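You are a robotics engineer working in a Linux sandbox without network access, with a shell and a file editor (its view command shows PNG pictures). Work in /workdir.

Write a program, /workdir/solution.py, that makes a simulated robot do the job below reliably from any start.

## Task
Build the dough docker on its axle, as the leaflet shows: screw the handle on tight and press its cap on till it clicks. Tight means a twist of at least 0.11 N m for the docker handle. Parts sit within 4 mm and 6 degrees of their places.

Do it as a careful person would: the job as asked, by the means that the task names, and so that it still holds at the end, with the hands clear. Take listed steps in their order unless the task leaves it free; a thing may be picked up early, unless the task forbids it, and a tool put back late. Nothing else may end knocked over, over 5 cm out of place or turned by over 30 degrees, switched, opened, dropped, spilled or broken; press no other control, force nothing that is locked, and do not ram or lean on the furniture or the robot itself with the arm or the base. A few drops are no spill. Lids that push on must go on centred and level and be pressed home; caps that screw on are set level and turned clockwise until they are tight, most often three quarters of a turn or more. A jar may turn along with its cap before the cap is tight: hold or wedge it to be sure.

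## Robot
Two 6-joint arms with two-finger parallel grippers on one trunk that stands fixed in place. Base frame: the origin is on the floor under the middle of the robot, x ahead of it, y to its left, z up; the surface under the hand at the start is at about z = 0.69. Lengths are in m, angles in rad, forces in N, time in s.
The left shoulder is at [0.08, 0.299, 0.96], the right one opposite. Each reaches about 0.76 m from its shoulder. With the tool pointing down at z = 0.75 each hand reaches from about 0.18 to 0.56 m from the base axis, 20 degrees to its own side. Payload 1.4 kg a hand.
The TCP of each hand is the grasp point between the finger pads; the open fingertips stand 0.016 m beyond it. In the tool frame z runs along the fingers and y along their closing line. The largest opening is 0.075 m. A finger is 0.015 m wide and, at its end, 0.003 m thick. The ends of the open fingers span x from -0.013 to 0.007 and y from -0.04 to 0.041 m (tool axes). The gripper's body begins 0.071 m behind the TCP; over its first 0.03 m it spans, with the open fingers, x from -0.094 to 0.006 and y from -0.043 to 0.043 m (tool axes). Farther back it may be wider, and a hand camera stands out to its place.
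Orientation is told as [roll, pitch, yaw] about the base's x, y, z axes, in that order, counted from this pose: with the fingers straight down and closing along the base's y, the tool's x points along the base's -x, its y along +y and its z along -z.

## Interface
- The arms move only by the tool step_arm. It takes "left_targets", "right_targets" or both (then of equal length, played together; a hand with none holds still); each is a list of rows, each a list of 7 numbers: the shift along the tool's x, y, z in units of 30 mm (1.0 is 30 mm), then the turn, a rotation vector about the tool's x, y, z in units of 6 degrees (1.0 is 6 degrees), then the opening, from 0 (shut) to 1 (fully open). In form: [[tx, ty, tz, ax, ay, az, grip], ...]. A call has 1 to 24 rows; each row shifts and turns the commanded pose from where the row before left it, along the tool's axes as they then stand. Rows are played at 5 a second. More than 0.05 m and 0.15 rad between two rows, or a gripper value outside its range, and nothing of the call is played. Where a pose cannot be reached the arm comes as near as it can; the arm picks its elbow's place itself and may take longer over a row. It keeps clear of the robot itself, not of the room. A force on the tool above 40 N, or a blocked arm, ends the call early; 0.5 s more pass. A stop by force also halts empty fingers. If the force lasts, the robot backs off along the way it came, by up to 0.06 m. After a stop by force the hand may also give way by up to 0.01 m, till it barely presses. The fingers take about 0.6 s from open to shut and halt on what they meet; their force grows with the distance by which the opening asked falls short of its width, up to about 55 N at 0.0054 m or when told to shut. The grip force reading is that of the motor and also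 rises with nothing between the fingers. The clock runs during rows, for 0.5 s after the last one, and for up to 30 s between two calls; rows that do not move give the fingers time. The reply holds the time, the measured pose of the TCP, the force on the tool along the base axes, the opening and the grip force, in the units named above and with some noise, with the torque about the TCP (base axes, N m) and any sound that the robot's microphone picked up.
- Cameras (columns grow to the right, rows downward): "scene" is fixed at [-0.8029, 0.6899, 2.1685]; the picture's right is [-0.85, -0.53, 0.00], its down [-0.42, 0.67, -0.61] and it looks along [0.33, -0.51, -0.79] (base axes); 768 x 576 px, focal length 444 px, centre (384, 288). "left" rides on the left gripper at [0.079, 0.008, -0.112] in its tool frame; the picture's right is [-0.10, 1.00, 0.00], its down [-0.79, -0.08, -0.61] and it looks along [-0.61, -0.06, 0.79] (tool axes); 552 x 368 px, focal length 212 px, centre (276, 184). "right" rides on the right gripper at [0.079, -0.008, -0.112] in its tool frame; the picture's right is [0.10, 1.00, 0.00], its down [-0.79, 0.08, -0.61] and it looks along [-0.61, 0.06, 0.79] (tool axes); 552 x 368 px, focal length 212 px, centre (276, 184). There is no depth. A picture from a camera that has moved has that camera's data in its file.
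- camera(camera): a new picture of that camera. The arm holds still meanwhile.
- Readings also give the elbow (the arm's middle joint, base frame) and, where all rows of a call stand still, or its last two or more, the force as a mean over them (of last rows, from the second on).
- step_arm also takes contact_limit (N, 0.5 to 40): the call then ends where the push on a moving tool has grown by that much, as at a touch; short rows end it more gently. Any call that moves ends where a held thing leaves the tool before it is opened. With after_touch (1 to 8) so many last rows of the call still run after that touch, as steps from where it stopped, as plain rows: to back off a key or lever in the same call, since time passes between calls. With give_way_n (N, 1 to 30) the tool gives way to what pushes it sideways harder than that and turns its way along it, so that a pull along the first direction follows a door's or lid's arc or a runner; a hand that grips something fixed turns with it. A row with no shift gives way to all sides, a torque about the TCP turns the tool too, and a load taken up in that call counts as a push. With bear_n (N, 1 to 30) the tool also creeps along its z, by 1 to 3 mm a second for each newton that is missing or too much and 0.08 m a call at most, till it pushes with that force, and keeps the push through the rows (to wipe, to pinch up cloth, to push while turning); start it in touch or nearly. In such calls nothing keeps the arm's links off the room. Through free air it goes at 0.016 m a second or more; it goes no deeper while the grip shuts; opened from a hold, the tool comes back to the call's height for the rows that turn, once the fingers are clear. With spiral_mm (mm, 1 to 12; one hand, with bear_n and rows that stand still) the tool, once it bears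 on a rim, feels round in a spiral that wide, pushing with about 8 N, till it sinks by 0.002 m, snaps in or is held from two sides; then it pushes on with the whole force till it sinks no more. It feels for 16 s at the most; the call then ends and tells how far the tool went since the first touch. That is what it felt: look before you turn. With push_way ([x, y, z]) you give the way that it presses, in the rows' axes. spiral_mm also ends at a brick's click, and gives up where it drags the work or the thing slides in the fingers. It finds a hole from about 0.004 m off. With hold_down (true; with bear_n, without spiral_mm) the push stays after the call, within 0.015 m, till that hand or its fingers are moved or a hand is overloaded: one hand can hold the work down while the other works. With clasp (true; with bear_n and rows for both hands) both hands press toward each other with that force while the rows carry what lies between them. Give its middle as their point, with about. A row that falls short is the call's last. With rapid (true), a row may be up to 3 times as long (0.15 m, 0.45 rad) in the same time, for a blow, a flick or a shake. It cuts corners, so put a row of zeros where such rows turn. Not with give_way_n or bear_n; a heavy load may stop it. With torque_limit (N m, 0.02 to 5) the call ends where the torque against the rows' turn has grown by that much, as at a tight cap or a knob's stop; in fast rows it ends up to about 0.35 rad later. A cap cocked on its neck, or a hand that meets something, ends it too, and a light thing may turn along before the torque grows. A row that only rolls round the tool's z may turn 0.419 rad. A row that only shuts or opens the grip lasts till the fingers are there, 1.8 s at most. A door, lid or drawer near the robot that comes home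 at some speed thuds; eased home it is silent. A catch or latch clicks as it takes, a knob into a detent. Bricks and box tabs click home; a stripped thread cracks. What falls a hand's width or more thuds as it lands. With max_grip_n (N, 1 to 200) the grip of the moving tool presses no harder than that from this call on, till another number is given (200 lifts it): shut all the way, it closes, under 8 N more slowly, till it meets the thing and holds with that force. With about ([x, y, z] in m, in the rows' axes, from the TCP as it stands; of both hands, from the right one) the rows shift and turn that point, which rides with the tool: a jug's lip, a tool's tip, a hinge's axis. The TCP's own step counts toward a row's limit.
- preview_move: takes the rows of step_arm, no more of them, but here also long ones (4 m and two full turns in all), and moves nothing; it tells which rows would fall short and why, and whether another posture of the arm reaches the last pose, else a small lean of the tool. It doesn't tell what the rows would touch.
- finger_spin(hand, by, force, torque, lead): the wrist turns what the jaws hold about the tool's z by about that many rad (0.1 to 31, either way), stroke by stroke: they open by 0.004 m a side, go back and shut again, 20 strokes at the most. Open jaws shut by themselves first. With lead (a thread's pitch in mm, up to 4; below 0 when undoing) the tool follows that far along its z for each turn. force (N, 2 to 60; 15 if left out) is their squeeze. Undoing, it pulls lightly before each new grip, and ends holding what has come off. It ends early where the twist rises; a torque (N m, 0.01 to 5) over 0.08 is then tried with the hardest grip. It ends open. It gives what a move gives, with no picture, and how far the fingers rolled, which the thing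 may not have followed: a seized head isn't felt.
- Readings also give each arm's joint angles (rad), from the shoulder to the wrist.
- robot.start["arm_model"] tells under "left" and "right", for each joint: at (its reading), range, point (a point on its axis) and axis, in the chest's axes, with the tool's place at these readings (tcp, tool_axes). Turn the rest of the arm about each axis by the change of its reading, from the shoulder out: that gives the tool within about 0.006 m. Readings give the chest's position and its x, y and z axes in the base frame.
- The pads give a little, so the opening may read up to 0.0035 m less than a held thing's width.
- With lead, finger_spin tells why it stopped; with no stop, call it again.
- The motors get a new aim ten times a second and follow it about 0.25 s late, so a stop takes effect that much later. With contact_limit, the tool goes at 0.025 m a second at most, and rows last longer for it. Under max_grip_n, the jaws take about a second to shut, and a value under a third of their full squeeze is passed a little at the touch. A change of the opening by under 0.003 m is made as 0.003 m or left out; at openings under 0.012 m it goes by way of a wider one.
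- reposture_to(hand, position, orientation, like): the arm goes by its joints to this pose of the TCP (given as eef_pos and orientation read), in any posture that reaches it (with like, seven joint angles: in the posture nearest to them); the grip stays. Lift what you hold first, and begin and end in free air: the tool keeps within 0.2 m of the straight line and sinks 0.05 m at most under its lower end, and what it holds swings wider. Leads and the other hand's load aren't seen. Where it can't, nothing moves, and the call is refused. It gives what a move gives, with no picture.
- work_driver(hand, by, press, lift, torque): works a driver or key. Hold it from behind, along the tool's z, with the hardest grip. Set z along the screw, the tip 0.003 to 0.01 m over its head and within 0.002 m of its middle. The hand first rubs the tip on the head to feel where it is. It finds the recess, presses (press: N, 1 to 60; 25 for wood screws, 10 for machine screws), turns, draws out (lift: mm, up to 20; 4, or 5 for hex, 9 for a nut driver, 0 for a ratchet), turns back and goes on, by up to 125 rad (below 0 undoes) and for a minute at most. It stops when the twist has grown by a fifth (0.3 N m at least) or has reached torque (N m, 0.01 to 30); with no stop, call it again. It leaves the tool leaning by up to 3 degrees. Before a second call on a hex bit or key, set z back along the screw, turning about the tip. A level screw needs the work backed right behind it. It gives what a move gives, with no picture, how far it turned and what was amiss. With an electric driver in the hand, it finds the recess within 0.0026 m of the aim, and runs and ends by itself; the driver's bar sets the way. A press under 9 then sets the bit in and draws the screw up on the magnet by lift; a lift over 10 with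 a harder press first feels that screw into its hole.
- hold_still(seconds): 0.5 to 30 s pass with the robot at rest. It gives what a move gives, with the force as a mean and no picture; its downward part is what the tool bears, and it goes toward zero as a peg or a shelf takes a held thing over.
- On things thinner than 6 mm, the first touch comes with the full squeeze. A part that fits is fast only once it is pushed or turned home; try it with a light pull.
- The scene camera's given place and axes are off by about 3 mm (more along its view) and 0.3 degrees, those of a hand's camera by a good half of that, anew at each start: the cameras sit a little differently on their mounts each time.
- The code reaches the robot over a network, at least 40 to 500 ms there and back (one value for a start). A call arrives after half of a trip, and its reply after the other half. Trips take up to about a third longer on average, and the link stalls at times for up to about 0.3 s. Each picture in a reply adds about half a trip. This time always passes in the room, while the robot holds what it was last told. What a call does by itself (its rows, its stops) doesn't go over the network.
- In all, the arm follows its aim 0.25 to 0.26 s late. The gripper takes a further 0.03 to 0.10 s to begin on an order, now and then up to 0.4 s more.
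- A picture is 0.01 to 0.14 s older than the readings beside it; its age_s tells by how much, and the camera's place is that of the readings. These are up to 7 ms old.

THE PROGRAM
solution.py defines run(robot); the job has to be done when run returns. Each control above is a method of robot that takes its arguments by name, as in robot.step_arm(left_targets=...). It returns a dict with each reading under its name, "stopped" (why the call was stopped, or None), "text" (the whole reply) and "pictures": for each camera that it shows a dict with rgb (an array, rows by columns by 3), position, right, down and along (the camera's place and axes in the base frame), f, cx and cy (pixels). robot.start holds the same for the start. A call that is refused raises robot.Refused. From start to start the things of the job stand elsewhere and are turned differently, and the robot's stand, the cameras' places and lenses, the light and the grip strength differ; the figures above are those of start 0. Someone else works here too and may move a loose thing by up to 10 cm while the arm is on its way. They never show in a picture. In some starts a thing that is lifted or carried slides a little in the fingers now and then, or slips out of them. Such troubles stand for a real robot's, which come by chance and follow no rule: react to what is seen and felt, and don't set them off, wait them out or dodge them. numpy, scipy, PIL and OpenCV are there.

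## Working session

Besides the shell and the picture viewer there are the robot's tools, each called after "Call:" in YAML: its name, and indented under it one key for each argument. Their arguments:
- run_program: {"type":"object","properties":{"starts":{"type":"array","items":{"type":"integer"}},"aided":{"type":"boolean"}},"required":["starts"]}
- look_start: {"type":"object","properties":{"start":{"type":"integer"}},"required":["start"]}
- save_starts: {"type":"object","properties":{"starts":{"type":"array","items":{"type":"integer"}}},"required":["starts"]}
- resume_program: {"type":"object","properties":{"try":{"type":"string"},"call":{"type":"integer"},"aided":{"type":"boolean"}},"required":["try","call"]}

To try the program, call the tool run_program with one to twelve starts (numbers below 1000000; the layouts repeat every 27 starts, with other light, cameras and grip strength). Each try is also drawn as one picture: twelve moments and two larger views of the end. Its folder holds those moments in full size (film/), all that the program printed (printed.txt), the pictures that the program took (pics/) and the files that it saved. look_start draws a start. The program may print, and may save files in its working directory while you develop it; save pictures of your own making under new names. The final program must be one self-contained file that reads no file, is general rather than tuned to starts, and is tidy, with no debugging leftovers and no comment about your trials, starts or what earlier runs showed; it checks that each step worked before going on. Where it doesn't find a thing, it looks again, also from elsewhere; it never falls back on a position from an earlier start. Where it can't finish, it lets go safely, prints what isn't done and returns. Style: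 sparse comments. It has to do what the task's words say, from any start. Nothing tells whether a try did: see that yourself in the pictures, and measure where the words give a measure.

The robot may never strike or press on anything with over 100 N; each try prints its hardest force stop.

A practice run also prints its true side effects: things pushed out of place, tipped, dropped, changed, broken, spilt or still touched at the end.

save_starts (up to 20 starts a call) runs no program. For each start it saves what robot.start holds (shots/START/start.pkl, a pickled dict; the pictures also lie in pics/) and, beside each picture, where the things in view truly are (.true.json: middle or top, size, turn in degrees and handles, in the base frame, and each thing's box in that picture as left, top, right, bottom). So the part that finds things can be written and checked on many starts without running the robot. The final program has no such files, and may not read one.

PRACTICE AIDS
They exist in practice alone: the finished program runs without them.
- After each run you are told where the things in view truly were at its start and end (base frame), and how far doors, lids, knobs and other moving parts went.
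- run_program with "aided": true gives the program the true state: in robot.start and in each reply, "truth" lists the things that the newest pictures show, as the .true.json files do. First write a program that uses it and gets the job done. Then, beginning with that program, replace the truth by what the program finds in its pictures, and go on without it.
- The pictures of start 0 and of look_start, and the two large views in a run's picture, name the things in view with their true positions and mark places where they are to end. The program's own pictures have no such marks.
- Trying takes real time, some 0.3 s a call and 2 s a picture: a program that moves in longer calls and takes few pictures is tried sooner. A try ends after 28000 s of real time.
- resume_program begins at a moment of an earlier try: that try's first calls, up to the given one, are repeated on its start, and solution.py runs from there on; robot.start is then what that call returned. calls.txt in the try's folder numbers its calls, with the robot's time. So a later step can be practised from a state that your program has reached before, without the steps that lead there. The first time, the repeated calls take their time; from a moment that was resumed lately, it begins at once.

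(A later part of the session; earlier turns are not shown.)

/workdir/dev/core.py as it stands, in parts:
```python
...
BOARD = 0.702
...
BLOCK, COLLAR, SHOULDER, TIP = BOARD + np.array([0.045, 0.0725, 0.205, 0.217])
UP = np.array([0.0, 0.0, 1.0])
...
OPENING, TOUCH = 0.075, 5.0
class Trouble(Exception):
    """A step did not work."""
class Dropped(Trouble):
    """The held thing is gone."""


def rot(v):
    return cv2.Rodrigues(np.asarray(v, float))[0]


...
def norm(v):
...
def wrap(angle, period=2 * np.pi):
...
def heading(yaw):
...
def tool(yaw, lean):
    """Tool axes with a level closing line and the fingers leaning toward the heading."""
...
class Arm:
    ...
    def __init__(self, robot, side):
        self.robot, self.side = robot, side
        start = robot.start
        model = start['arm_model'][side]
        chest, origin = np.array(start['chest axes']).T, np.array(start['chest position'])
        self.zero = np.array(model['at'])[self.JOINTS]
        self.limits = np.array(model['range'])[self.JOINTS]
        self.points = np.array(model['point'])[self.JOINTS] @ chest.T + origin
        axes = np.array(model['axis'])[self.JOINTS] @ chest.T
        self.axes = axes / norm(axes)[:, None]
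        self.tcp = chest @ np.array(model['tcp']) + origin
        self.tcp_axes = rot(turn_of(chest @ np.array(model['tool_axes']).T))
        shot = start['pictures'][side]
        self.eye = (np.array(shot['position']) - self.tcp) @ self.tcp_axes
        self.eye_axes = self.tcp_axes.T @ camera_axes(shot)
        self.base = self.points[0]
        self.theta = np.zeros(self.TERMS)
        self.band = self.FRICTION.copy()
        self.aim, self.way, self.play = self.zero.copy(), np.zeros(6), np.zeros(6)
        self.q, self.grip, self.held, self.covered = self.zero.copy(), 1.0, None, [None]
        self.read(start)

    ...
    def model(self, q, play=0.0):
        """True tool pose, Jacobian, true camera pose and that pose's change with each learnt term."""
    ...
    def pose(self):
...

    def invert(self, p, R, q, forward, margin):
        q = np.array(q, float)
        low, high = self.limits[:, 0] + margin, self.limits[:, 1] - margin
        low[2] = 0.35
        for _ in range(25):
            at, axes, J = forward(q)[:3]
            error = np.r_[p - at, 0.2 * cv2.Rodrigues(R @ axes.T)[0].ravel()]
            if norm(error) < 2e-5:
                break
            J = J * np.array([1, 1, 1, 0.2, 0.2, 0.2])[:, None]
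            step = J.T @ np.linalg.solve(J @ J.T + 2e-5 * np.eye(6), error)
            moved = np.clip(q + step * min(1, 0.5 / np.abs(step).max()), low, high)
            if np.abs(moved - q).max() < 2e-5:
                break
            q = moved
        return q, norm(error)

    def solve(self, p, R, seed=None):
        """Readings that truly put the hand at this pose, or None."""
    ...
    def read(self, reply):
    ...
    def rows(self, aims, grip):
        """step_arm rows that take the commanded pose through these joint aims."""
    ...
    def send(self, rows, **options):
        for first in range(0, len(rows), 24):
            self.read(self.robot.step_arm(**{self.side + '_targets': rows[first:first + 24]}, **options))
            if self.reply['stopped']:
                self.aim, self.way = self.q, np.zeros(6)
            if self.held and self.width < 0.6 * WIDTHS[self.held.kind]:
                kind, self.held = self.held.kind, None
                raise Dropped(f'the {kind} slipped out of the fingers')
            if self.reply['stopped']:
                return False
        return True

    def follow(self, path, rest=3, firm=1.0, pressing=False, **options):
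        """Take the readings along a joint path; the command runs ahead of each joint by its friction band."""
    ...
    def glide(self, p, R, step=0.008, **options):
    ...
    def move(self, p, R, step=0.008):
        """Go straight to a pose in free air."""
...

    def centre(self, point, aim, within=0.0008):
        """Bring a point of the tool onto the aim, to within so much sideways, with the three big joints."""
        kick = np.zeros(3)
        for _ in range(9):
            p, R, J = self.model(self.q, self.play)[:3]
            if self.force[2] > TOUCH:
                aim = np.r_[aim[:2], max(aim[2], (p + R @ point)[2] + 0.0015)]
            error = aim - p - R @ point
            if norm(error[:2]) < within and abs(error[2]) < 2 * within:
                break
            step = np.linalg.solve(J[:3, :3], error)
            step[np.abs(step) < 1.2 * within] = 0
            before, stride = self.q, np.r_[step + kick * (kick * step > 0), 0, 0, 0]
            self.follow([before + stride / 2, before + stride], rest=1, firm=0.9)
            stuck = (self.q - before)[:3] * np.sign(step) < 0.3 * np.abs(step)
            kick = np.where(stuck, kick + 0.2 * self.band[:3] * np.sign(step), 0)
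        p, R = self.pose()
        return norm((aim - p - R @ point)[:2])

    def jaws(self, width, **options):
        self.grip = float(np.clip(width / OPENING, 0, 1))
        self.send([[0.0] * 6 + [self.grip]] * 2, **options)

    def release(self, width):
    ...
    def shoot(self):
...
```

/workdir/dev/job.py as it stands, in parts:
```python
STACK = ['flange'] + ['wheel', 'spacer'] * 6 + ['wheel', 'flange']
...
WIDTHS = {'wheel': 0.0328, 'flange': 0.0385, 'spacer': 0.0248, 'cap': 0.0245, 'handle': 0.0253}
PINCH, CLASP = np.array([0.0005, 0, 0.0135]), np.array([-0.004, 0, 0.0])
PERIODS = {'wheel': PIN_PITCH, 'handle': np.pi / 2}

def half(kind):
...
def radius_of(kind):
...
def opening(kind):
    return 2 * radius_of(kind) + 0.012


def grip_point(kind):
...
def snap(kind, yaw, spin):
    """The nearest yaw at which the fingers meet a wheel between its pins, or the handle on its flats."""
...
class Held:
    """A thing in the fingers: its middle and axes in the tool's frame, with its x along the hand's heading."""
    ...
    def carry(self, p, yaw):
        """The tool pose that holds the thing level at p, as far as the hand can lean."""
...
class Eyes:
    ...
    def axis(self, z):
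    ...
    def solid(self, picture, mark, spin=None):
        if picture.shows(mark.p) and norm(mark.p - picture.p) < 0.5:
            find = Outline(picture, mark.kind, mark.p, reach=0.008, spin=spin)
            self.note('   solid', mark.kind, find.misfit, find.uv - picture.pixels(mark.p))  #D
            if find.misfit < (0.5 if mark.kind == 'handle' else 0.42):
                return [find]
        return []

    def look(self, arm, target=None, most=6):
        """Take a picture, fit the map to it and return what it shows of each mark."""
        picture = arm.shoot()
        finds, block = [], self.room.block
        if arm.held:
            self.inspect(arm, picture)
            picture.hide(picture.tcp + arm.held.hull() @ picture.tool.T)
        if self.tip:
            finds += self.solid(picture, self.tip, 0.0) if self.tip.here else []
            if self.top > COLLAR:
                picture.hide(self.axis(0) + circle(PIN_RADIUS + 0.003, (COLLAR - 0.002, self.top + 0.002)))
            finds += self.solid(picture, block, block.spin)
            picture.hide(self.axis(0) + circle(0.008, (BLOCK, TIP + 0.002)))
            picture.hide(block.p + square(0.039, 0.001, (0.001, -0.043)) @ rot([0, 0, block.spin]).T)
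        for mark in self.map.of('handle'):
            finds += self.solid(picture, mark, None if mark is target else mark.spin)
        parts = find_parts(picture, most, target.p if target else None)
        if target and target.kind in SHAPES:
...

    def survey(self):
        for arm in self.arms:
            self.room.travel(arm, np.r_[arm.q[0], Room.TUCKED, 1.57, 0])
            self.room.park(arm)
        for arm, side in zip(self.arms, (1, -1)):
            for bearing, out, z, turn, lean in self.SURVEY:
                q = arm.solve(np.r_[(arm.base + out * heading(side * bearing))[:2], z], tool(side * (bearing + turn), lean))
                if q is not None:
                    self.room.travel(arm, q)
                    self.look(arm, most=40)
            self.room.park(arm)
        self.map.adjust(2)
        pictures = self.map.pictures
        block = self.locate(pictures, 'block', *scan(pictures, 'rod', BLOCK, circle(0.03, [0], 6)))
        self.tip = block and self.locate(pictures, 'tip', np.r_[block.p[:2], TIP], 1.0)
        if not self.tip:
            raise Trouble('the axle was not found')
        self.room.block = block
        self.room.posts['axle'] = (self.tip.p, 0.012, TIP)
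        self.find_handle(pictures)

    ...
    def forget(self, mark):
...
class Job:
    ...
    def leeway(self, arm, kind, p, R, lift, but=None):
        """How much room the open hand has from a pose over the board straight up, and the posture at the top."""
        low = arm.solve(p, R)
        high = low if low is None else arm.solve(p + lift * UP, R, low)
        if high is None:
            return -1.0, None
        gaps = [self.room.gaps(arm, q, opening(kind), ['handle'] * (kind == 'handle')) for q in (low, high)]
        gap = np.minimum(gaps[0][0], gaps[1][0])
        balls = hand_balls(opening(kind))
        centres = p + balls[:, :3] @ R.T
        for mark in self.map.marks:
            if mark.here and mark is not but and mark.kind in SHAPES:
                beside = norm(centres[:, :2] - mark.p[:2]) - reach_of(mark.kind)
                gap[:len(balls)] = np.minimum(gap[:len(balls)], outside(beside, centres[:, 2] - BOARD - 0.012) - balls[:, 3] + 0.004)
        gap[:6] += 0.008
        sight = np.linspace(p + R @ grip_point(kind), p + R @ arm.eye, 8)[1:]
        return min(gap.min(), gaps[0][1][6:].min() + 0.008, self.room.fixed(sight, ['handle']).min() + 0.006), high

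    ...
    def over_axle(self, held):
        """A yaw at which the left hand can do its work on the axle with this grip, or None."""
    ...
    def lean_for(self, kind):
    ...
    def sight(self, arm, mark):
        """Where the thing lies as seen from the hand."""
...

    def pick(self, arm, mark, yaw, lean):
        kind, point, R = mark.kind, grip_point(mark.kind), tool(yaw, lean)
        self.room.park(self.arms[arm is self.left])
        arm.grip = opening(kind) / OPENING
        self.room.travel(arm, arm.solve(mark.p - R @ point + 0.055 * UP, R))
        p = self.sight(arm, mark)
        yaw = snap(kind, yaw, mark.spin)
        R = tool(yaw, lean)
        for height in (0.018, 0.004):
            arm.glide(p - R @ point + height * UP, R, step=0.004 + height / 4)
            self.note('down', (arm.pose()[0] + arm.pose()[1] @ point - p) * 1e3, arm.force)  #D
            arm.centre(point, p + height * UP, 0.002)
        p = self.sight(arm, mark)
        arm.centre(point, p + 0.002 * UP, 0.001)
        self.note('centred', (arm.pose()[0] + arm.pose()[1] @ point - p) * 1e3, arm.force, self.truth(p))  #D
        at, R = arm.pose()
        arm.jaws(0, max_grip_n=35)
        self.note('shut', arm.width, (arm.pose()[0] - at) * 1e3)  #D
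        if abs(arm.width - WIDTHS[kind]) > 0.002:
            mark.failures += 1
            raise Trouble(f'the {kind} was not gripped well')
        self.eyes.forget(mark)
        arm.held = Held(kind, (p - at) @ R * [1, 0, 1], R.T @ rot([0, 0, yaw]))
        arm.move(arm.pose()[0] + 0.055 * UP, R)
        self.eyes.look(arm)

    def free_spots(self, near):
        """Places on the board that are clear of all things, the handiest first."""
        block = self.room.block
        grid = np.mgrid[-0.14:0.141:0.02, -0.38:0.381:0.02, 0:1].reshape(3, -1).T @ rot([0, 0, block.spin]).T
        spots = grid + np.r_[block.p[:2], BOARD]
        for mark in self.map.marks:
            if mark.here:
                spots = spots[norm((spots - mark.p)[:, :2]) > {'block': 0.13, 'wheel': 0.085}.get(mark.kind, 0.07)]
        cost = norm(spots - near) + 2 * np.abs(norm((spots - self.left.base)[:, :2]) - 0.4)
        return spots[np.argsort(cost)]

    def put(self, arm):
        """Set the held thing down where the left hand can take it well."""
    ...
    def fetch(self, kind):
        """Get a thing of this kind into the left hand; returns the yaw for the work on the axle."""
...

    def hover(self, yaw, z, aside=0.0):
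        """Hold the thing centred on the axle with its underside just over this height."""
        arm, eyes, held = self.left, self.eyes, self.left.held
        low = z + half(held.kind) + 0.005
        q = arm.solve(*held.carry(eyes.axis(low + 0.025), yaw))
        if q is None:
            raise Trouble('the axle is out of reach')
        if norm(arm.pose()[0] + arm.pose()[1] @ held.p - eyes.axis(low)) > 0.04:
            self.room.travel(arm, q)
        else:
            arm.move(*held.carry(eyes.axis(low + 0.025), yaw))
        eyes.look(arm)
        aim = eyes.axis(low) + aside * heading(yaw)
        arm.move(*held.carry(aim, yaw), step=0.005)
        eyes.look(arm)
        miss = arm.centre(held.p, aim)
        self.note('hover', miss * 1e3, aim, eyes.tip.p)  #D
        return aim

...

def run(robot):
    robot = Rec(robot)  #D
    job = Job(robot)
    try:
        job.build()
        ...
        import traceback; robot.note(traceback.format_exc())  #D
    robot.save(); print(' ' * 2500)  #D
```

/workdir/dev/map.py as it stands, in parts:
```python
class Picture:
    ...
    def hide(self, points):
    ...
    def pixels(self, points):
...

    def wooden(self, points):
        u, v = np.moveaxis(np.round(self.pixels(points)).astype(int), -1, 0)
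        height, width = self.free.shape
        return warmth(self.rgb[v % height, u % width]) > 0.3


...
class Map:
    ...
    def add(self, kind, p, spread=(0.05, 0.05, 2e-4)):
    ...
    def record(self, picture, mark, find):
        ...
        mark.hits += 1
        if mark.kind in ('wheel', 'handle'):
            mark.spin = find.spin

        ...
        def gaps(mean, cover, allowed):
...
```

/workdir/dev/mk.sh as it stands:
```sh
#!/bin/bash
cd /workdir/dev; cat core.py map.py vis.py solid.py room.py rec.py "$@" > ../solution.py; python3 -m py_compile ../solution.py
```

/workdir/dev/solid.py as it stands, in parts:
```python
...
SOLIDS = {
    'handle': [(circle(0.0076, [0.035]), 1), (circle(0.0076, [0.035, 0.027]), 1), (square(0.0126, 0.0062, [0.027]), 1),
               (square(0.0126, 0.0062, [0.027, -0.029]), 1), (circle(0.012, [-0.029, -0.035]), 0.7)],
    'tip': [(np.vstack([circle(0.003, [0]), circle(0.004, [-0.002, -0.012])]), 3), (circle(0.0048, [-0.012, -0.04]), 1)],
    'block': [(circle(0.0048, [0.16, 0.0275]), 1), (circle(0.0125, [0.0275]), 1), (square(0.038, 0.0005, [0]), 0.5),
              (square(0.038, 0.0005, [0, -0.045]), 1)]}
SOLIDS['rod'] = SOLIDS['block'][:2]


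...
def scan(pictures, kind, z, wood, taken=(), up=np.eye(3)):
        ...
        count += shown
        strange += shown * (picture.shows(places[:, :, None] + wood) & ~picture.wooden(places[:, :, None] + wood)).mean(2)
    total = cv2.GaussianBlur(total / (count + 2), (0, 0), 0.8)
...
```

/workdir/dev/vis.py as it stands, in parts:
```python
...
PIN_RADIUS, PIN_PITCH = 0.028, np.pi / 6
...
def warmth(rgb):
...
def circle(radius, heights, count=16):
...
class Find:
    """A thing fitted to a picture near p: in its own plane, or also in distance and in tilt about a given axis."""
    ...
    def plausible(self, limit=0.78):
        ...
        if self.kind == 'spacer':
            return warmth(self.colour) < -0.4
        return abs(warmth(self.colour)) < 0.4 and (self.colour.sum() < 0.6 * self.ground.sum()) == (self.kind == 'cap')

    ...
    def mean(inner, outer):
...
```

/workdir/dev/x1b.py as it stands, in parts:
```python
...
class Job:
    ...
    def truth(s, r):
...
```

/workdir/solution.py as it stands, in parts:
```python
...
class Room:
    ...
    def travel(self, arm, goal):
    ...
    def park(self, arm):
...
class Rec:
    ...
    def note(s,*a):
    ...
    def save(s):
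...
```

```bash
cd /workdir; python3 - <<'E'
s=open('dev/vis.py').read()
s=s.replace("return warmth(self.colour) < -0.4\n","return warmth(self.colour) < -0.24\n")
s=s.replace("return abs(warmth(self.colour)) < 0.4 and","return -0.3 < warmth(self.colour) < 0.4 and")
open('dev/vis.py','w').write(s)

s=open('dev/map.py').read()
s=s.replace('''    def wooden(self, points):
        u, v = np.moveaxis(np.round(self.pixels(points)).astype(int), -1, 0)
        height, width = self.free.shape
        return warmth(self.rgb[v % height, u % width]) > 0.3
''','''    def warmth_at(self, points):
        u, v = np.moveaxis(np.round(self.pixels(points)).astype(int), -1, 0)
        height, width = self.free.shape
        return warmth(self.rgb[v % height, u % width])
''')
s=s.replace("if mark.kind in ('wheel', 'handle'):","if mark.kind in PERIODS:")
open('dev/map.py','w').write(s)

s=open('dev/solid.py').read()
s=s.replace("~picture.wooden(places[:, :, None] + wood))","(picture.warmth_at(places[:, :, None] + wood) < 0.3))")
s=s.replace("SOLIDS['rod'] = SOLIDS['block'][:2]\n","SOLIDS['rod'], SOLIDS['mounted'] = SOLIDS['block'][:2], SOLIDS['handle']\n")
open('dev/solid.py','w').write(s)

s=open('dev/core.py').read()
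s=s.replace('''            self.read(self.robot.step_arm(**{self.side + '_targets': rows[first:first + 24]}, **options))
''','''            try:
                self.read(self.robot.step_arm(**{self.side + '_targets': rows[first:first + 24]}, **options))
            except self.robot.Refused as refusal:
                raise Trouble(f'a move was refused ({refusal})') from None
            self.clicks += any('heard' in line and ('snap' in line or 'click' in line) for line in self.reply['text'].splitlines())
''')
s=s.replace("self.q, self.grip, self.held, self.covered = self.zero.copy(), 1.0, None, [None]","self.q, self.grip, self.held, self.covered, self.clicks = self.zero.copy(), 1.0, None, [None], 0")
s=s.replace('''    def invert(self''','''    def place_of(self, point):
        p, R = self.pose()
        return p + R @ point

    def yaw(self):
        R = self.pose()[1]
        return np.arctan2(-R[0, 1], R[1, 1])

    def invert(self''')
a=s.index("    def centre(self"); b=s.index("    def jaws(self")
s=s[:a]+'''    def nudge(self, shift, kick=np.zeros(3), **options):
        """A small shift made with the three big joints; returns the way of each that stayed stuck."""
        before, step = self.q, np.linalg.solve(self.model(self.q)[2][:3, :3], shift)
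        step[np.abs(step) < 0.0012] = 0
        stride = np.r_[step + kick * (kick * step > 0), 0, 0, 0]
        self.follow([before + stride * share for share in (0.35, 0.7, 1)], rest=1, firm=0.9, **options)
        return np.sign(step) * ((self.q - before)[:3] * np.sign(step) < 0.3 * np.abs(step))

    def centre(self, point, aim, within=0.001):
        """Bring a point of the tool onto the aim, to within so much sideways, and keep just clear of what it touches."""
        kick = np.zeros(3)
        for _ in range(9):
            if self.force[2] > TOUCH:
                aim = np.r_[aim[:2], max(aim[2], self.place_of(point)[2] + 0.0015)]
            error = aim - self.place_of(point)
            if norm(error[:2]) < within and abs(error[2]) < 1.5 * within:
                break
            stuck = self.nudge(error, kick)
            kick = np.abs(stuck) * kick + 0.2 * self.band[:3] * stuck
        return norm((aim - self.place_of(point))[:2])

    def push(self, force):
        """Press straight down with this force, then ease off."""
        for newtons in (force, 1):
            way = [float(x) for x in -self.pose()[1][2]]
            self.send([[0.0] * 6 + [self.grip]] * 8, bear_n=newtons, push_way=way)
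        self.aim, self.way = self.q, np.zeros(6)

'''+s[b:]
open('dev/core.py','w').write(s)

s=open('dev/job.py').read()
s=s.replace("PERIODS = {'wheel': PIN_PITCH, 'handle': np.pi / 2}","PERIODS = {'wheel': PIN_PITCH, 'handle': np.pi / 2, 'mounted': np.pi / 2}\nSEATED, CROWN = TIP - 0.007, SHOULDER + 0.07")
s=s.replace("    return 2 * radius_of(kind) + 0.012\n","    return {'wheel': 0.043, 'handle': 0.052}.get(kind) or WIDTHS[kind] + 0.013\n")
s=s.replace('''            if find.misfit < (0.5 if mark.kind == 'handle' else 0.42):
                return [find]''','''            if find.misfit < (0.5 if mark.kind in PERIODS else 0.42):
                return [find]''')
s=s.replace('''            finds += self.solid(picture, self.tip, 0.0) if self.tip.here else []
''','''            finds += self.solid(picture, self.tip, None if self.tip is target else self.tip.spin)
            if self.tip.kind == 'mounted':
                picture.hide(self.axis(0) + circle(0.02, (SHOULDER, CROWN + 0.012)))
''')
s=s.replace('''    def survey(self):''','''    def stacked(self, arm, kind, below):
        """Whether this part now lies on top of the stack."""
        picture, top = arm.shoot(), self.top + 2 * half(kind)
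        if 'spacer' in (kind, below):
            ring = circle(0.009, [0], 24)
            ring = self.axis(top if kind == 'spacer' else self.top) + ring[ring @ (picture.p - self.axis(top)) > 0]
            blue = np.mean(picture.warmth_at(ring) < -0.24)
            self.note('stacked', kind, blue, self.truth(self.axis(top - half(kind))))  #D
            return (blue > 0.4) == (kind == 'spacer')
        picture.hide(self.axis(0) + circle(0.0055, (top, TIP)))
        find = Find(picture, kind, self.axis(top - half(kind)), reach=0.003)
        self.note('stacked', kind, find.misfit, (find.p - self.tip.p)[:2] * 1e3, self.truth(self.axis(top - half(kind))))  #D
        return find.misfit < 0.88 and norm((find.p - self.tip.p)[:2]) < 0.005

    def mounted(self, arm, bottom):
        """Whether the handle stands on the axle; from now on it marks the axis."""
        old = self.tip
        self.tip = self.map.add('mounted', self.axis(bottom + 0.035), (0.003, 0.003, 0.001))
        old.here = False
        if self.tip in self.look(arm, self.tip):
            self.room.posts['axle'] = (self.tip.p, 0.018, CROWN + 0.005)
            return True
        self.tip.here, self.tip, old.here = False, old, True
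        return False

    def survey(self):''')
s=s.replace("return min(gap.min(), gaps[0][1][6:].min() + 0.008,","return min(gap.min(), gaps[0][1][6:len(balls)].min() + 0.008,")
a=s.index("    def pick(self"); b=s.index("    def free_spots")
s=s[:a]+'''    def straddle(self, arm, mark, yaw, lean):
        """Bring the open fingers down round a thing; on a wheel they come to rest between the pins."""
        kind, point = mark.kind, grip_point(mark.kind)
        p, height = self.sight(arm, mark), 0.008 if kind == 'wheel' else 0.002
        R = tool(snap(kind, yaw, mark.spin), lean)
        for z in (0.018, height + 0.002):
            arm.glide(p - R @ point + z * UP, R, step=0.004 + z / 4)
            self.note('down', (arm.place_of(point) - p) * 1e3, arm.force)  #D
            arm.centre(point, p + z * UP, 0.002)
        p = self.sight(arm, mark)
        for _ in range(3):
            arm.centre(point, p + height * UP)
            self.note('centred', (arm.place_of(point) - p) * 1e3, arm.force, 'yaw', snap(kind, arm.yaw(), mark.spin) - arm.yaw(), arm.band * 1e3, self.truth(p))  #D
            if kind == 'wheel':
                arm.nudge(p + 0.0015 * UP - arm.place_of(point), pressing=True)
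                self.note('pressed', (arm.place_of(point) - p) * 1e3, arm.force)  #D
            if norm((arm.place_of(point) - p)[:2]) < 0.0022:
                break
        return p

    def pick(self, arm, mark, yaw, lean):
        kind, R = mark.kind, tool(yaw, lean)
        self.room.park(self.arms[arm is self.left])
        arm.grip = opening(kind) / OPENING
        self.room.travel(arm, arm.solve(mark.p - R @ grip_point(kind) + 0.055 * UP, R))
        p = self.straddle(arm, mark, yaw, lean)
        arm.jaws(0, max_grip_n=35)
        self.note('shut', arm.width, (arm.place_of(grip_point(kind)) - p) * 1e3, arm.force)  #D
        if abs(arm.width - WIDTHS[kind]) > 0.002:
            mark.failures += 1
            raise Trouble(f'the {kind} was not gripped well')
        self.eyes.forget(mark)
        at, R = arm.pose()
        arm.held = Held(kind, (p - at) @ R * [1, 0, 1], R.T @ rot([0, 0, arm.yaw()]))
        arm.move(at + 0.055 * UP, R)
        self.eyes.look(arm)

'''+s[b:]
a=s.index("    def hover(self"); b=s.index("def run(robot)")
s=s[:a]+'''    def hover(self, yaw, z, aside):
        """Hold the thing centred on the axle with its underside just over this height."""
        arm, eyes, held = self.left, self.eyes, self.left.held
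        low = z + half(held.kind) + 0.005
        q = arm.solve(*held.carry(eyes.axis(low + 0.025), yaw))
        if q is None:
            raise Trouble('the axle is out of reach')
        if norm(arm.place_of(held.p) - eyes.axis(low)) > 0.04:
            self.room.travel(arm, q)
        else:
            arm.move(*held.carry(eyes.axis(low + 0.025), yaw))
        eyes.look(arm)
        aim = eyes.axis(low) + aside * heading(yaw)
        arm.move(*held.carry(aim, yaw), step=0.005)
        eyes.look(arm)
        miss = arm.centre(held.p, aim)
        self.note('hover', miss * 1e3, aim, eyes.tip.p)  #D
        return aim

    def lower(self, aim):
        """Take the held thing straight down; returns by how much it stays above the aim."""
        arm = self.left
        R = arm.pose()[1]
        arm.glide(aim - R @ arm.held.p, R, step=0.004, pressing=True)
        self.note('lower', aim[2], (arm.place_of(arm.held.p) - aim) * 1e3, arm.force)  #D
        return (arm.place_of(arm.held.p) - aim)[2]

    def mate(self, yaw, top, depth, slack):
        """Slip the held thing this deep over the top of the axle."""
        for aside in (0, 0.0025, -0.0025, 0.005, -0.005):
            aim = self.hover(yaw, top, aside) - (0.005 + depth) * UP
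            if self.lower(aim) < slack:
                return aim
        raise Trouble(f'the {self.left.held.kind} does not go on')

    def back_off(self, width):
        """Let go and draw the hand back from the axle."""
        arm = self.left
        arm.release(width)
        p, R = arm.pose()
        if norm((p - self.eyes.tip.p)[:2]) < 0.035:
            arm.move(p - 0.05 * heading(arm.yaw()) + 0.015 * UP, R)

    def thread(self, kind, below):
        arm, eyes = self.left, self.eyes
        yaw = self.fetch(kind)
        depth = max(eyes.top + half(kind) + 0.006, TIP - 0.062)
        try:
            self.lower(np.r_[self.mate(yaw, TIP, 0.01, 0.005)[:2], depth])
            self.back_off(opening(kind))
        except Dropped as trouble:
            self.note('DROPPED', trouble, arm.place_of(PINCH))  #D
            self.lost = arm.place_of(PINCH)
            self.back_off(opening(kind))
            R = tool(yaw, self.lean_for(kind))
            self.room.travel(arm, arm.solve(eyes.axis(depth + 0.015) - 0.05 * heading(yaw) - R @ PINCH, R))
        if not eyes.stacked(arm, kind, below):
            raise Trouble(f'the {kind} is not on the axle')
        eyes.top += 2 * half(kind)
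        self.room.posts['stack'] = (eyes.tip.p, PIN_RADIUS, eyes.top)

    def swing(self, grip, z, yaw, **options):
        """Take the hand round the axle to this yaw; False where the twist stops it."""
        arm = self.left
        path, start = [arm.q], arm.yaw()
        for turn in np.linspace(0, wrap(yaw - start), int(abs(wrap(yaw - start)) / 0.09) + 2)[1:]:
            path.append(arm.solve(*grip.carry(self.eyes.axis(z), start + turn), path[-1]))
            if path[-1] is None:
                raise Trouble('the hand cannot go round the axle')
        return arm.follow(path[1:], rest=2, **options)

    def seat_handle(self):
        arm = self.left
        yaw = self.fetch('handle')
        self.mate(yaw, TIP, TIP - SEATED + 0.002, 0.0055)
        self.swing(arm.held, arm.place_of(arm.held.p)[2] - 0.001, yaw - np.pi / 2, pressing=True, torque_limit=TWIST)
        self.note('first stroke', arm.place_of(arm.held.p), arm.yaw(), arm.force, arm.torque)  #D
        self.back_off(opening('handle'))
        if not self.eyes.mounted(arm, SEATED):
            self.lost = self.eyes.tip.p
            raise Trouble('the handle did not stay on the axle')
        self.note('seated', self.eyes.tip.p, self.eyes.tip.spin, self.truth(self.eyes.tip.p))  #D

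    def tighten(self):
        arm, eyes = self.left, self.eyes
        grip = Held('handle', CLASP, tool(0, self.lean_for('handle')).T)
        first, z, stops = self.over_axle(grip), SEATED + 0.034, 0
        if first is None:
            raise Trouble('the hand cannot go round the axle')
        yaw = snap('handle', first - np.pi / 4 + 0.15, eyes.tip.spin)
        p, R = grip.carry(eyes.axis(z), yaw)
        arm.grip = opening('handle') / OPENING
        self.room.travel(arm, arm.solve(p - 0.05 * heading(yaw) + 0.015 * UP, R))
        arm.move(p, R)
        for _ in range(40):
            arm.centre(CLASP, eyes.axis(z), 0.003)
            arm.jaws(0, max_grip_n=35)
            if abs(arm.width - WIDTHS['handle']) > 0.003:
                raise Trouble('the handle was not gripped well')
            start = arm.yaw()
            free = self.swing(grip, z, min(first - np.pi / 2, start - 0.3), pressing=True, torque_limit=TWIST)
            stops = 0 if free else stops + 1 if start - arm.yaw() < 0.2 else 1
            self.note('stroke', start, arm.yaw(), stops, (arm.place_of(CLASP) - eyes.axis(z)) * 1e3, arm.width, arm.force, arm.torque)  #D
            arm.release(opening('handle'))
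            if stops == 2:
                break
            self.swing(grip, z, snap('handle', first - np.pi / 4 + 0.15, arm.yaw()))
        else:
            raise Trouble('the handle does not get tight')
        self.back_off(opening('handle'))
        if not eyes.mounted(arm, SHOULDER):
            raise Trouble('the handle is not seen on the axle')
        self.note('tight', eyes.tip.p, eyes.tip.spin, self.truth(eyes.tip.p))  #D

    def fit_cap(self):
        arm = self.left
        yaw = self.fetch('cap')
        self.mate(yaw, CROWN, 0.008, 0.0055)
        self.clicks = arm.clicks
        arm.push(15)
        self.note('pushed', arm.clicks - self.clicks, arm.place_of(arm.held.p), arm.force)  #D
        self.back_off(opening('cap'))
        picture = arm.shoot()  #D
        self.note('cap', self.truth(self.eyes.axis(CROWN)))  #D
        self.room.posts['axle'] = (self.eyes.tip.p, 0.018, CROWN + 0.006)

    def press_cap(self):
        arm, eyes = self.left, self.eyes
        tips = Held('cap', FINGERTIPS, tool(0, self.lean_for('cap')).T)
        for force in (15, 19, 23):
            if arm.clicks > self.clicks:
                return
            p, R = tips.carry(eyes.axis(CROWN + 0.012), self.over_axle(tips))
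            arm.grip = 0.0
            self.room.travel(arm, arm.solve(p + 0.02 * UP, R))
            eyes.look(arm)
            arm.move(p, R, step=0.005)
            arm.centre(FINGERTIPS, eyes.axis(CROWN + 0.01))
            arm.push(force)
            self.note('pressed', arm.clicks - self.clicks, arm.place_of(FINGERTIPS), arm.force)  #D
            arm.move(p + 0.02 * UP, R)
        if arm.clicks == self.clicks:
            raise Trouble('the cap did not click')

    def recover(self):
        """Get both hands empty and into free air."""
        for arm in self.arms:
            p, R = arm.pose()
            close = self.eyes.tip and norm((p - self.eyes.tip.p)[:2]) < 0.035
            if arm.held:
                if close and p[2] < TIP + 0.05:
                    arm.move(np.r_[p[:2], TIP + 0.06], R)
                self.put(arm)
            elif close:
                self.back_off(0.055)
            elif p[2] < BOARD + 0.06:
                arm.release(max(arm.width + 0.01, 0.04))
                arm.move(p + 0.055 * UP, R)

    def attempt(self, step, *what):
        for tries in range(8):
            try:
                if tries:
                    self.recover()
                return step(*what)
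            except Trouble as trouble:
                self.note('TROUBLE', trouble)  #D
                last = trouble
                if isinstance(trouble, Dropped):
                    self.lost = trouble.args[1]
        raise last

    def build(self):
        self.eyes.survey()
        for m in self.map.marks: self.note(m.kind, m.hits, m.p, m.spin, self.truth(m.p))  #D
        for kind, below in zip(STACK, [None] + STACK):
            self.attempt(self.thread, kind, below)
        for step in (self.seat_handle, self.tighten, self.fit_cap, self.press_cap):
            self.attempt(step)
        for arm in self.arms:
            self.room.park(arm)


'''+s[b:]
s=s.replace("SEATED, CROWN = TIP - 0.007, SHOULDER + 0.07","SEATED, CROWN = TIP - 0.007, SHOULDER + 0.07\nFINGERTIPS, TWIST = np.array([0.003, 0, 0.017]), 0.18")
s=s.replace("            self.lost = arm.place_of(PINCH)\n            self.back_off","            self.lost = trouble.place\n            self.back_off").replace("except Dropped as trouble:\n            self.note('DROPPED'","except Dropped as trouble:\n            self.note('DROPPED'").replace("self.lost = trouble.args[1]","self.lost = trouble.place")
s=s.replace("    robot.save(); print(' ' * 2500)  #D","    robot.note('END'); robot.save(); print(' ' * 2500)  #D")
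open('dev/job.py','w').write(s)
s=open('dev/core.py').read()
s=s.replace('''    """The held thing is gone."""
''','''    """The held thing is gone."""

    def __init__(self, kind, place):
        super().__init__(f'the {kind} slipped out of the fingers')
        self.place = place
''')
s=s.replace("raise Dropped(f'the {kind} slipped out of the fingers')","raise Dropped(kind, self.pose()[0])")
open('dev/core.py','w').write(s)
E
dev/mk.sh job.py; python3 -m pyflakes solution.py 2>&1 | head; grep -h "snap" runs/01[0-3]*/notes.txt | head -3
```

```text
python3.13: No module named pyflakes
[190] TEXT step_arm heard: snap
```

Call:
run_program:
  starts: [1,2,3,4]
  aided: true

```text
start 1: the program ran to its end; ended at 512 s after 239 calls; force stops 0; side effects: dd spacer1 is still touched; picture: runs/016_start1/film.png
truly, at the start (base frame, m): end flange middle [0.354, 0.075, 0.706], turned -90.0 degrees; pin wheel middle [0.586, 0.107, 0.706], turned 91.0 degrees; spacer ring middle [0.569, -0.07, 0.706], turned -56.0 degrees; pin wheel middle [0.604, 0.249, 0.706], turned -56.0 degrees; spacer ring middle [0.559, -0.14, 0.706], turned -22.0 degrees; pin wheel middle [0.633, 0.392, 0.706], turned 146.0 degrees; spacer ring middle [0.574, -0.21, 0.706], turned 12.0 degrees; pin wheel middle [0.386, 0.266, 0.706], turned -9.0 degrees; spacer ring middle [0.435, -0.097, 0.706], turned -18.0 degrees; pin wheel middle [0.484, 0.265, 0.706], turned 63.0 degrees; spacer ring middle [0.479, -0.15, 0.706], turned 80.0 degrees; pin wheel middle [0.421, 0.38, 0.706], turned -168.0 degrees; spacer ring middle [0.494, -0.22, 0.706], turned 114.0 degrees; pin wheel middle [0.433, 0.144, 0.706], turned 132.0 degrees; end flange middle [0.354, -0.005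, 0.706], turned 148.0 degrees; docker handle middle [0.534, -0.285, 0.737], turned -90.0 degrees
truly, at the end (base frame, m): end flange middle [0.459, 0.04, 0.779], turned -97.0 degrees; pin wheel middle [0.46, 0.04, 0.805], turned 65.0 degrees; spacer ring middle [0.398, 0.157, 0.756], turned -23.0 degrees; pin wheel middle [0.604, 0.249, 0.706], turned -56.0 degrees; spacer ring middle [0.559, -0.14, 0.706], turned -22.0 degrees; pin wheel middle [0.633, 0.392, 0.706], turned 146.0 degrees; spacer ring middle [0.574, -0.21, 0.706], turned 12.0 degrees; pin wheel middle [0.386, 0.266, 0.706], turned -9.0 degrees; pin wheel middle [0.484, 0.265, 0.706], turned 63.0 degrees; spacer ring middle [0.479, -0.15, 0.706], turned 80.0 degrees; pin wheel middle [0.421, 0.38, 0.706], turned -168.0 degrees; spacer ring middle [0.494, -0.22, 0.706], turned 114.0 degrees; pin wheel middle [0.46, 0.04, 0.788], turned 119.0 degrees; end flange middle [0.354, -0.005, 0.706], turned 148.0 degrees; docker handle middle [0.534, -0.285, 0.737], turned -90.0 degrees; handle cap middle [0.477, -0.042, 0.708], turned 170.0 degrees

start 2: the program ran to its end; ended at 700 s after 343 calls; force stops 0; side effects: dd wheel1 is still touched; picture: runs/016_start2/film.png
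truly, at the start (base frame, m): end flange middle [0.354, 0.075, 0.706], turned -90.0 degrees; pin wheel middle [0.399, 0.238, 0.706], turned -7.0 degrees; spacer ring middle [0.569, -0.07, 0.706], turned -56.0 degrees; pin wheel middle [0.572, 0.115, 0.706], turned -24.0 degrees; spacer ring middle [0.559, -0.14, 0.706], turned -22.0 degrees; pin wheel middle [0.376, 0.319, 0.706], turned -63.0 degrees; spacer ring middle [0.574, -0.21, 0.706], turned 12.0 degrees; pin wheel middle [0.552, 0.406, 0.706], turned -74.0 degrees; spacer ring middle [0.516, -0.061, 0.706], turned 167.0 degrees; pin wheel middle [0.484, 0.265, 0.706], turned 63.0 degrees; spacer ring middle [0.479, -0.15, 0.706], turned 80.0 degrees; pin wheel middle [0.449, 0.423, 0.706], turned 23.0 degrees; spacer ring middle [0.494, -0.22, 0.706], turned 114.0 degrees; pin wheel middle [0.283, 0.163, 0.706], turned -143.0 degrees; end flange middle [0.354, -0.005, 0.706], turned 148.0 degrees; docker handle middle [0.534, -0.285, 0.737], turned -90.0 degrees
truly, at the end (base frame, m): end flange middle [0.418, 0.091, 0.78], turned -93.0 degrees; pin wheel middle [0.418, 0.091, 0.791], turned 12.0 degrees; spacer ring middle [0.445, 0.18, 0.706], turned -92.0 degrees; pin wheel middle [0.539, 0.166, 0.706], turned -20.0 degrees; spacer ring middle [0.406, 0.163, 0.706], turned 8.0 degrees; pin wheel middle [0.337, 0.371, 0.706], turned -63.0 degrees; spacer ring middle [0.533, -0.159, 0.706], turned 12.0 degrees; pin wheel middle [0.515, 0.457, 0.706], turned -74.0 degrees; spacer ring middle [0.455, 0.027, 0.706], turned 178.0 degrees; pin wheel middle [0.445, 0.316, 0.706], turned 63.0 degrees; spacer ring middle [0.403, 0.022, 0.714], turned 29.0 degrees; pin wheel middle [0.411, 0.474, 0.706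], turned 23.0 degrees; spacer ring middle [0.453, -0.169, 0.706], turned 114.0 degrees; pin wheel middle [0.243, 0.214, 0.706], turned -143.0 degrees; end flange middle [0.314, 0.046, 0.706], turned 148.0 degrees; docker handle middle [0.492, -0.234, 0.737], turned -90.0 degrees

start 3: the program ran to its end; ended at 968 s after 432 calls; force stops 0; side effects: dd spacer3 is still touched; picture: runs/016_start3/film.png
truly, at the start (base frame, m): end flange middle [0.354, 0.175, 0.706], turned -90.0 degrees; pin wheel middle [0.594, 0.201, 0.706], turned 29.0 degrees; spacer ring middle [0.569, 0.03, 0.706], turned -56.0 degrees; pin wheel middle [0.621, 0.337, 0.706], turned -3.0 degrees; spacer ring middle [0.559, -0.04, 0.706], turned -22.0 degrees; pin wheel middle [0.473, 0.51, 0.706], turned -71.0 degrees; spacer ring middle [0.574, -0.11, 0.706], turned 12.0 degrees; pin wheel middle [0.501, 0.248, 0.706], turned 39.0 degrees; spacer ring middle [0.493, 0.062, 0.706], turned 125.0 degrees; pin wheel middle [0.484, 0.365, 0.706], turned 63.0 degrees; spacer ring middle [0.479, -0.05, 0.706], turned 80.0 degrees; pin wheel middle [0.348, 0.414, 0.706], turned 39.0 degrees; spacer ring middle [0.494, -0.12, 0.706], turned 114.0 degrees; pin wheel middle [0.383, 0.321, 0.706], turned -69.0 degrees; end flange middle [0.354, 0.095, 0.706], turned 148.0 degrees; docker handle middle [0.534, -0.185, 0.737], turned -90.0 degrees
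truly, at the end (base frame, m): end flange middle [0.459, 0.141, 0.779], turned -115.0 degrees; pin wheel middle [0.459, 0.14, 0.805], turned -1.0 degrees; spacer ring middle [0.459, 0.14, 0.797], turned -92.0 degrees; pin wheel middle [0.621, 0.342, 0.706], turned 7.0 degrees; spacer ring middle [0.46, 0.14, 0.83], turned -33.0 degrees; pin wheel middle [0.473, 0.51, 0.706], turned -71.0 degrees; spacer ring middle [0.322, 0.158, 0.761], turned 43.0 degrees; pin wheel middle [0.459, 0.14, 0.788], turned -20.0 degrees; spacer ring middle [0.496, 0.055, 0.714], turned 76.0 degrees; pin wheel middle [0.459, 0.141, 0.839], turned 1.0 degrees; spacer ring middle [0.459, 0.14, 0.814], turned 71.0 degrees; pin wheel middle [0.459, 0.14, 0.856], turned -30.0 degrees; spacer ring middle [0.459, 0.14, 0.847], turned 113.0 degrees; pin wheel middle [0.459, 0.14, 0.822], turned -122.0 degrees; end flange middle [0.354, 0.095, 0.706], turned 148.0 degrees; docker handle middle [0.534, -0.185, 0.737], turned -90.0 degrees

start 4: the program ran to its end; ended at 414 s after 181 calls; force stops 0; side effects: dd spacer4 is still touched; picture: runs/016_start4/film.png
truly, at the start (base frame, m): end flange middle [0.354, 0.025, 0.706], turned -90.0 degrees; pin wheel middle [0.376, 0.34, 0.706], turned -77.0 degrees; spacer ring middle [0.569, -0.12, 0.706], turned -56.0 degrees; pin wheel middle [0.644, 0.349, 0.706], turned -43.0 degrees; spacer ring middle [0.559, -0.19, 0.706], turned -22.0 degrees; pin wheel middle [0.368, 0.256, 0.706], turned -155.0 degrees; spacer ring middle [0.574, -0.26, 0.706], turned 12.0 degrees; pin wheel middle [0.293, 0.057, 0.706], turned 93.0 degrees; spacer ring middle [0.461, -0.132, 0.706], turned 150.0 degrees; pin wheel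 middle [0.484, 0.215, 0.706], turned 63.0 degrees; spacer ring middle [0.479, -0.2, 0.706], turned 80.0 degrees; pin wheel middle [0.322, 0.154, 0.706], turned 64.0 degrees; spacer ring middle [0.494, -0.27, 0.706], turned 114.0 degrees; pin wheel middle [0.574, 0.068, 0.706], turned 17.0 degrees; end flange middle [0.354, -0.055, 0.706], turned 148.0 degrees; docker handle middle [0.534, -0.335, 0.737], turned -90.0 degrees
truly, at the end (base frame, m): end flange middle [0.459, -0.01, 0.779], turned -95.0 degrees; pin wheel middle [0.376, 0.34, 0.706], turned -77.0 degrees; spacer ring middle [0.569, -0.12, 0.706], turned -56.0 degrees; pin wheel middle [0.644, 0.349, 0.706], turned -43.0 degrees; spacer ring middle [0.559, -0.19, 0.706], turned -22.0 degrees; pin wheel middle [0.368, 0.256, 0.706], turned -155.0 degrees; spacer ring middle [0.433, 0.139, 0.706], turned -24.0 degrees; pin wheel middle [0.293, 0.057, 0.706], turned 93.0 degrees; spacer ring middle [0.407, -0.081, 0.761], turned 156.0 degrees; pin wheel middle [0.484, 0.215, 0.706], turned 63.0 degrees; spacer ring middle [0.479, -0.2, 0.706], turned 80.0 degrees; pin wheel middle [0.322, 0.154, 0.706], turned 64.0 degrees; spacer ring middle [0.494, -0.27, 0.706], turned 114.0 degrees; pin wheel middle [0.459, -0.01, 0.788], turned -2.0 degrees; end flange middle [0.354, -0.055, 0.706], turned 148.0 degrees; handle cap middle [0.377, -0.152, 0.708], turned -15.0 degrees
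```

```bash
cd /workdir; for d in runs/016*; do echo $d $(ls -l --time-style=full-iso $d/log.pkl | cut -d' ' -f7); grep -e TROUB -e DROP -e END -e Error -e 'heard' $d/notes.txt | cut -c1-130| head -20; done
```

```text
runs/016_start1 18:27:14.672204407
[239] TROUBLE no free place to set a thing down
[239] TROUBLE no free place to set a thing down
[239] TROUBLE no free place to set a thing down
[239] TROUBLE no free place to set a thing down
[239] TROUBLE no free place to set a thing down
[239] TROUBLE no free place to set a thing down
[239] TROUBLE no free place to set a thing down
[239] TROUBLE no free place to set a thing down
[239] END
runs/016_start2 18:29:22.092210498
[84] TROUBLE the wheel was not gripped well
[155] TROUBLE a place is out of reach
[157] TROUBLE the arm was stopped
[190] TEXT step_arm heard: thud | stops so far: 1
[192] TROUBLE the spacer is not on the axle
[219] TEXT step_arm heard: thud | stops so far: 1
[221] TROUBLE the spacer is not on the axle
[260] TROUBLE the spacer is not where it was
[304] TROUBLE the spacer is not where it was
[326] TROUBLE the spacer is not where it was
[343] TROUBLE the spacer is not where it was
[343] END
runs/016_start3 18:31:51.980217664
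[105] TROUBLE the spacer is not where it was
[126] TROUBLE a place is out of reach
[346] TROUBLE the wheel was not gripped well
[432] TROUBLE no free place to set a thing down
[432] TROUBLE no free place to set a thing down
[432] TROUBLE no free place to set a thing down
[432] TROUBLE no free place to set a thing down
[432] TROUBLE no free place to set a thing down
[432] TROUBLE no free place to set a thing down
[432] TROUBLE no free place to set a thing down
[432] TROUBLE no free place to set a thing down
[432] END
runs/016_start4 18:24:41.880197102
[105] TROUBLE the spacer is not where it was
[108] TROUBLE a spacer cannot be reached
[116] TROUBLE the spacer is not where it was
[118] TROUBLE a spacer cannot be reached
[118] TROUBLE a spacer cannot be reached
[166] TROUBLE the spacer was not gripped well
[181] TROUBLE no free place to set a thing down
[181] TROUBLE no free place to set a thing down
[181] END
```

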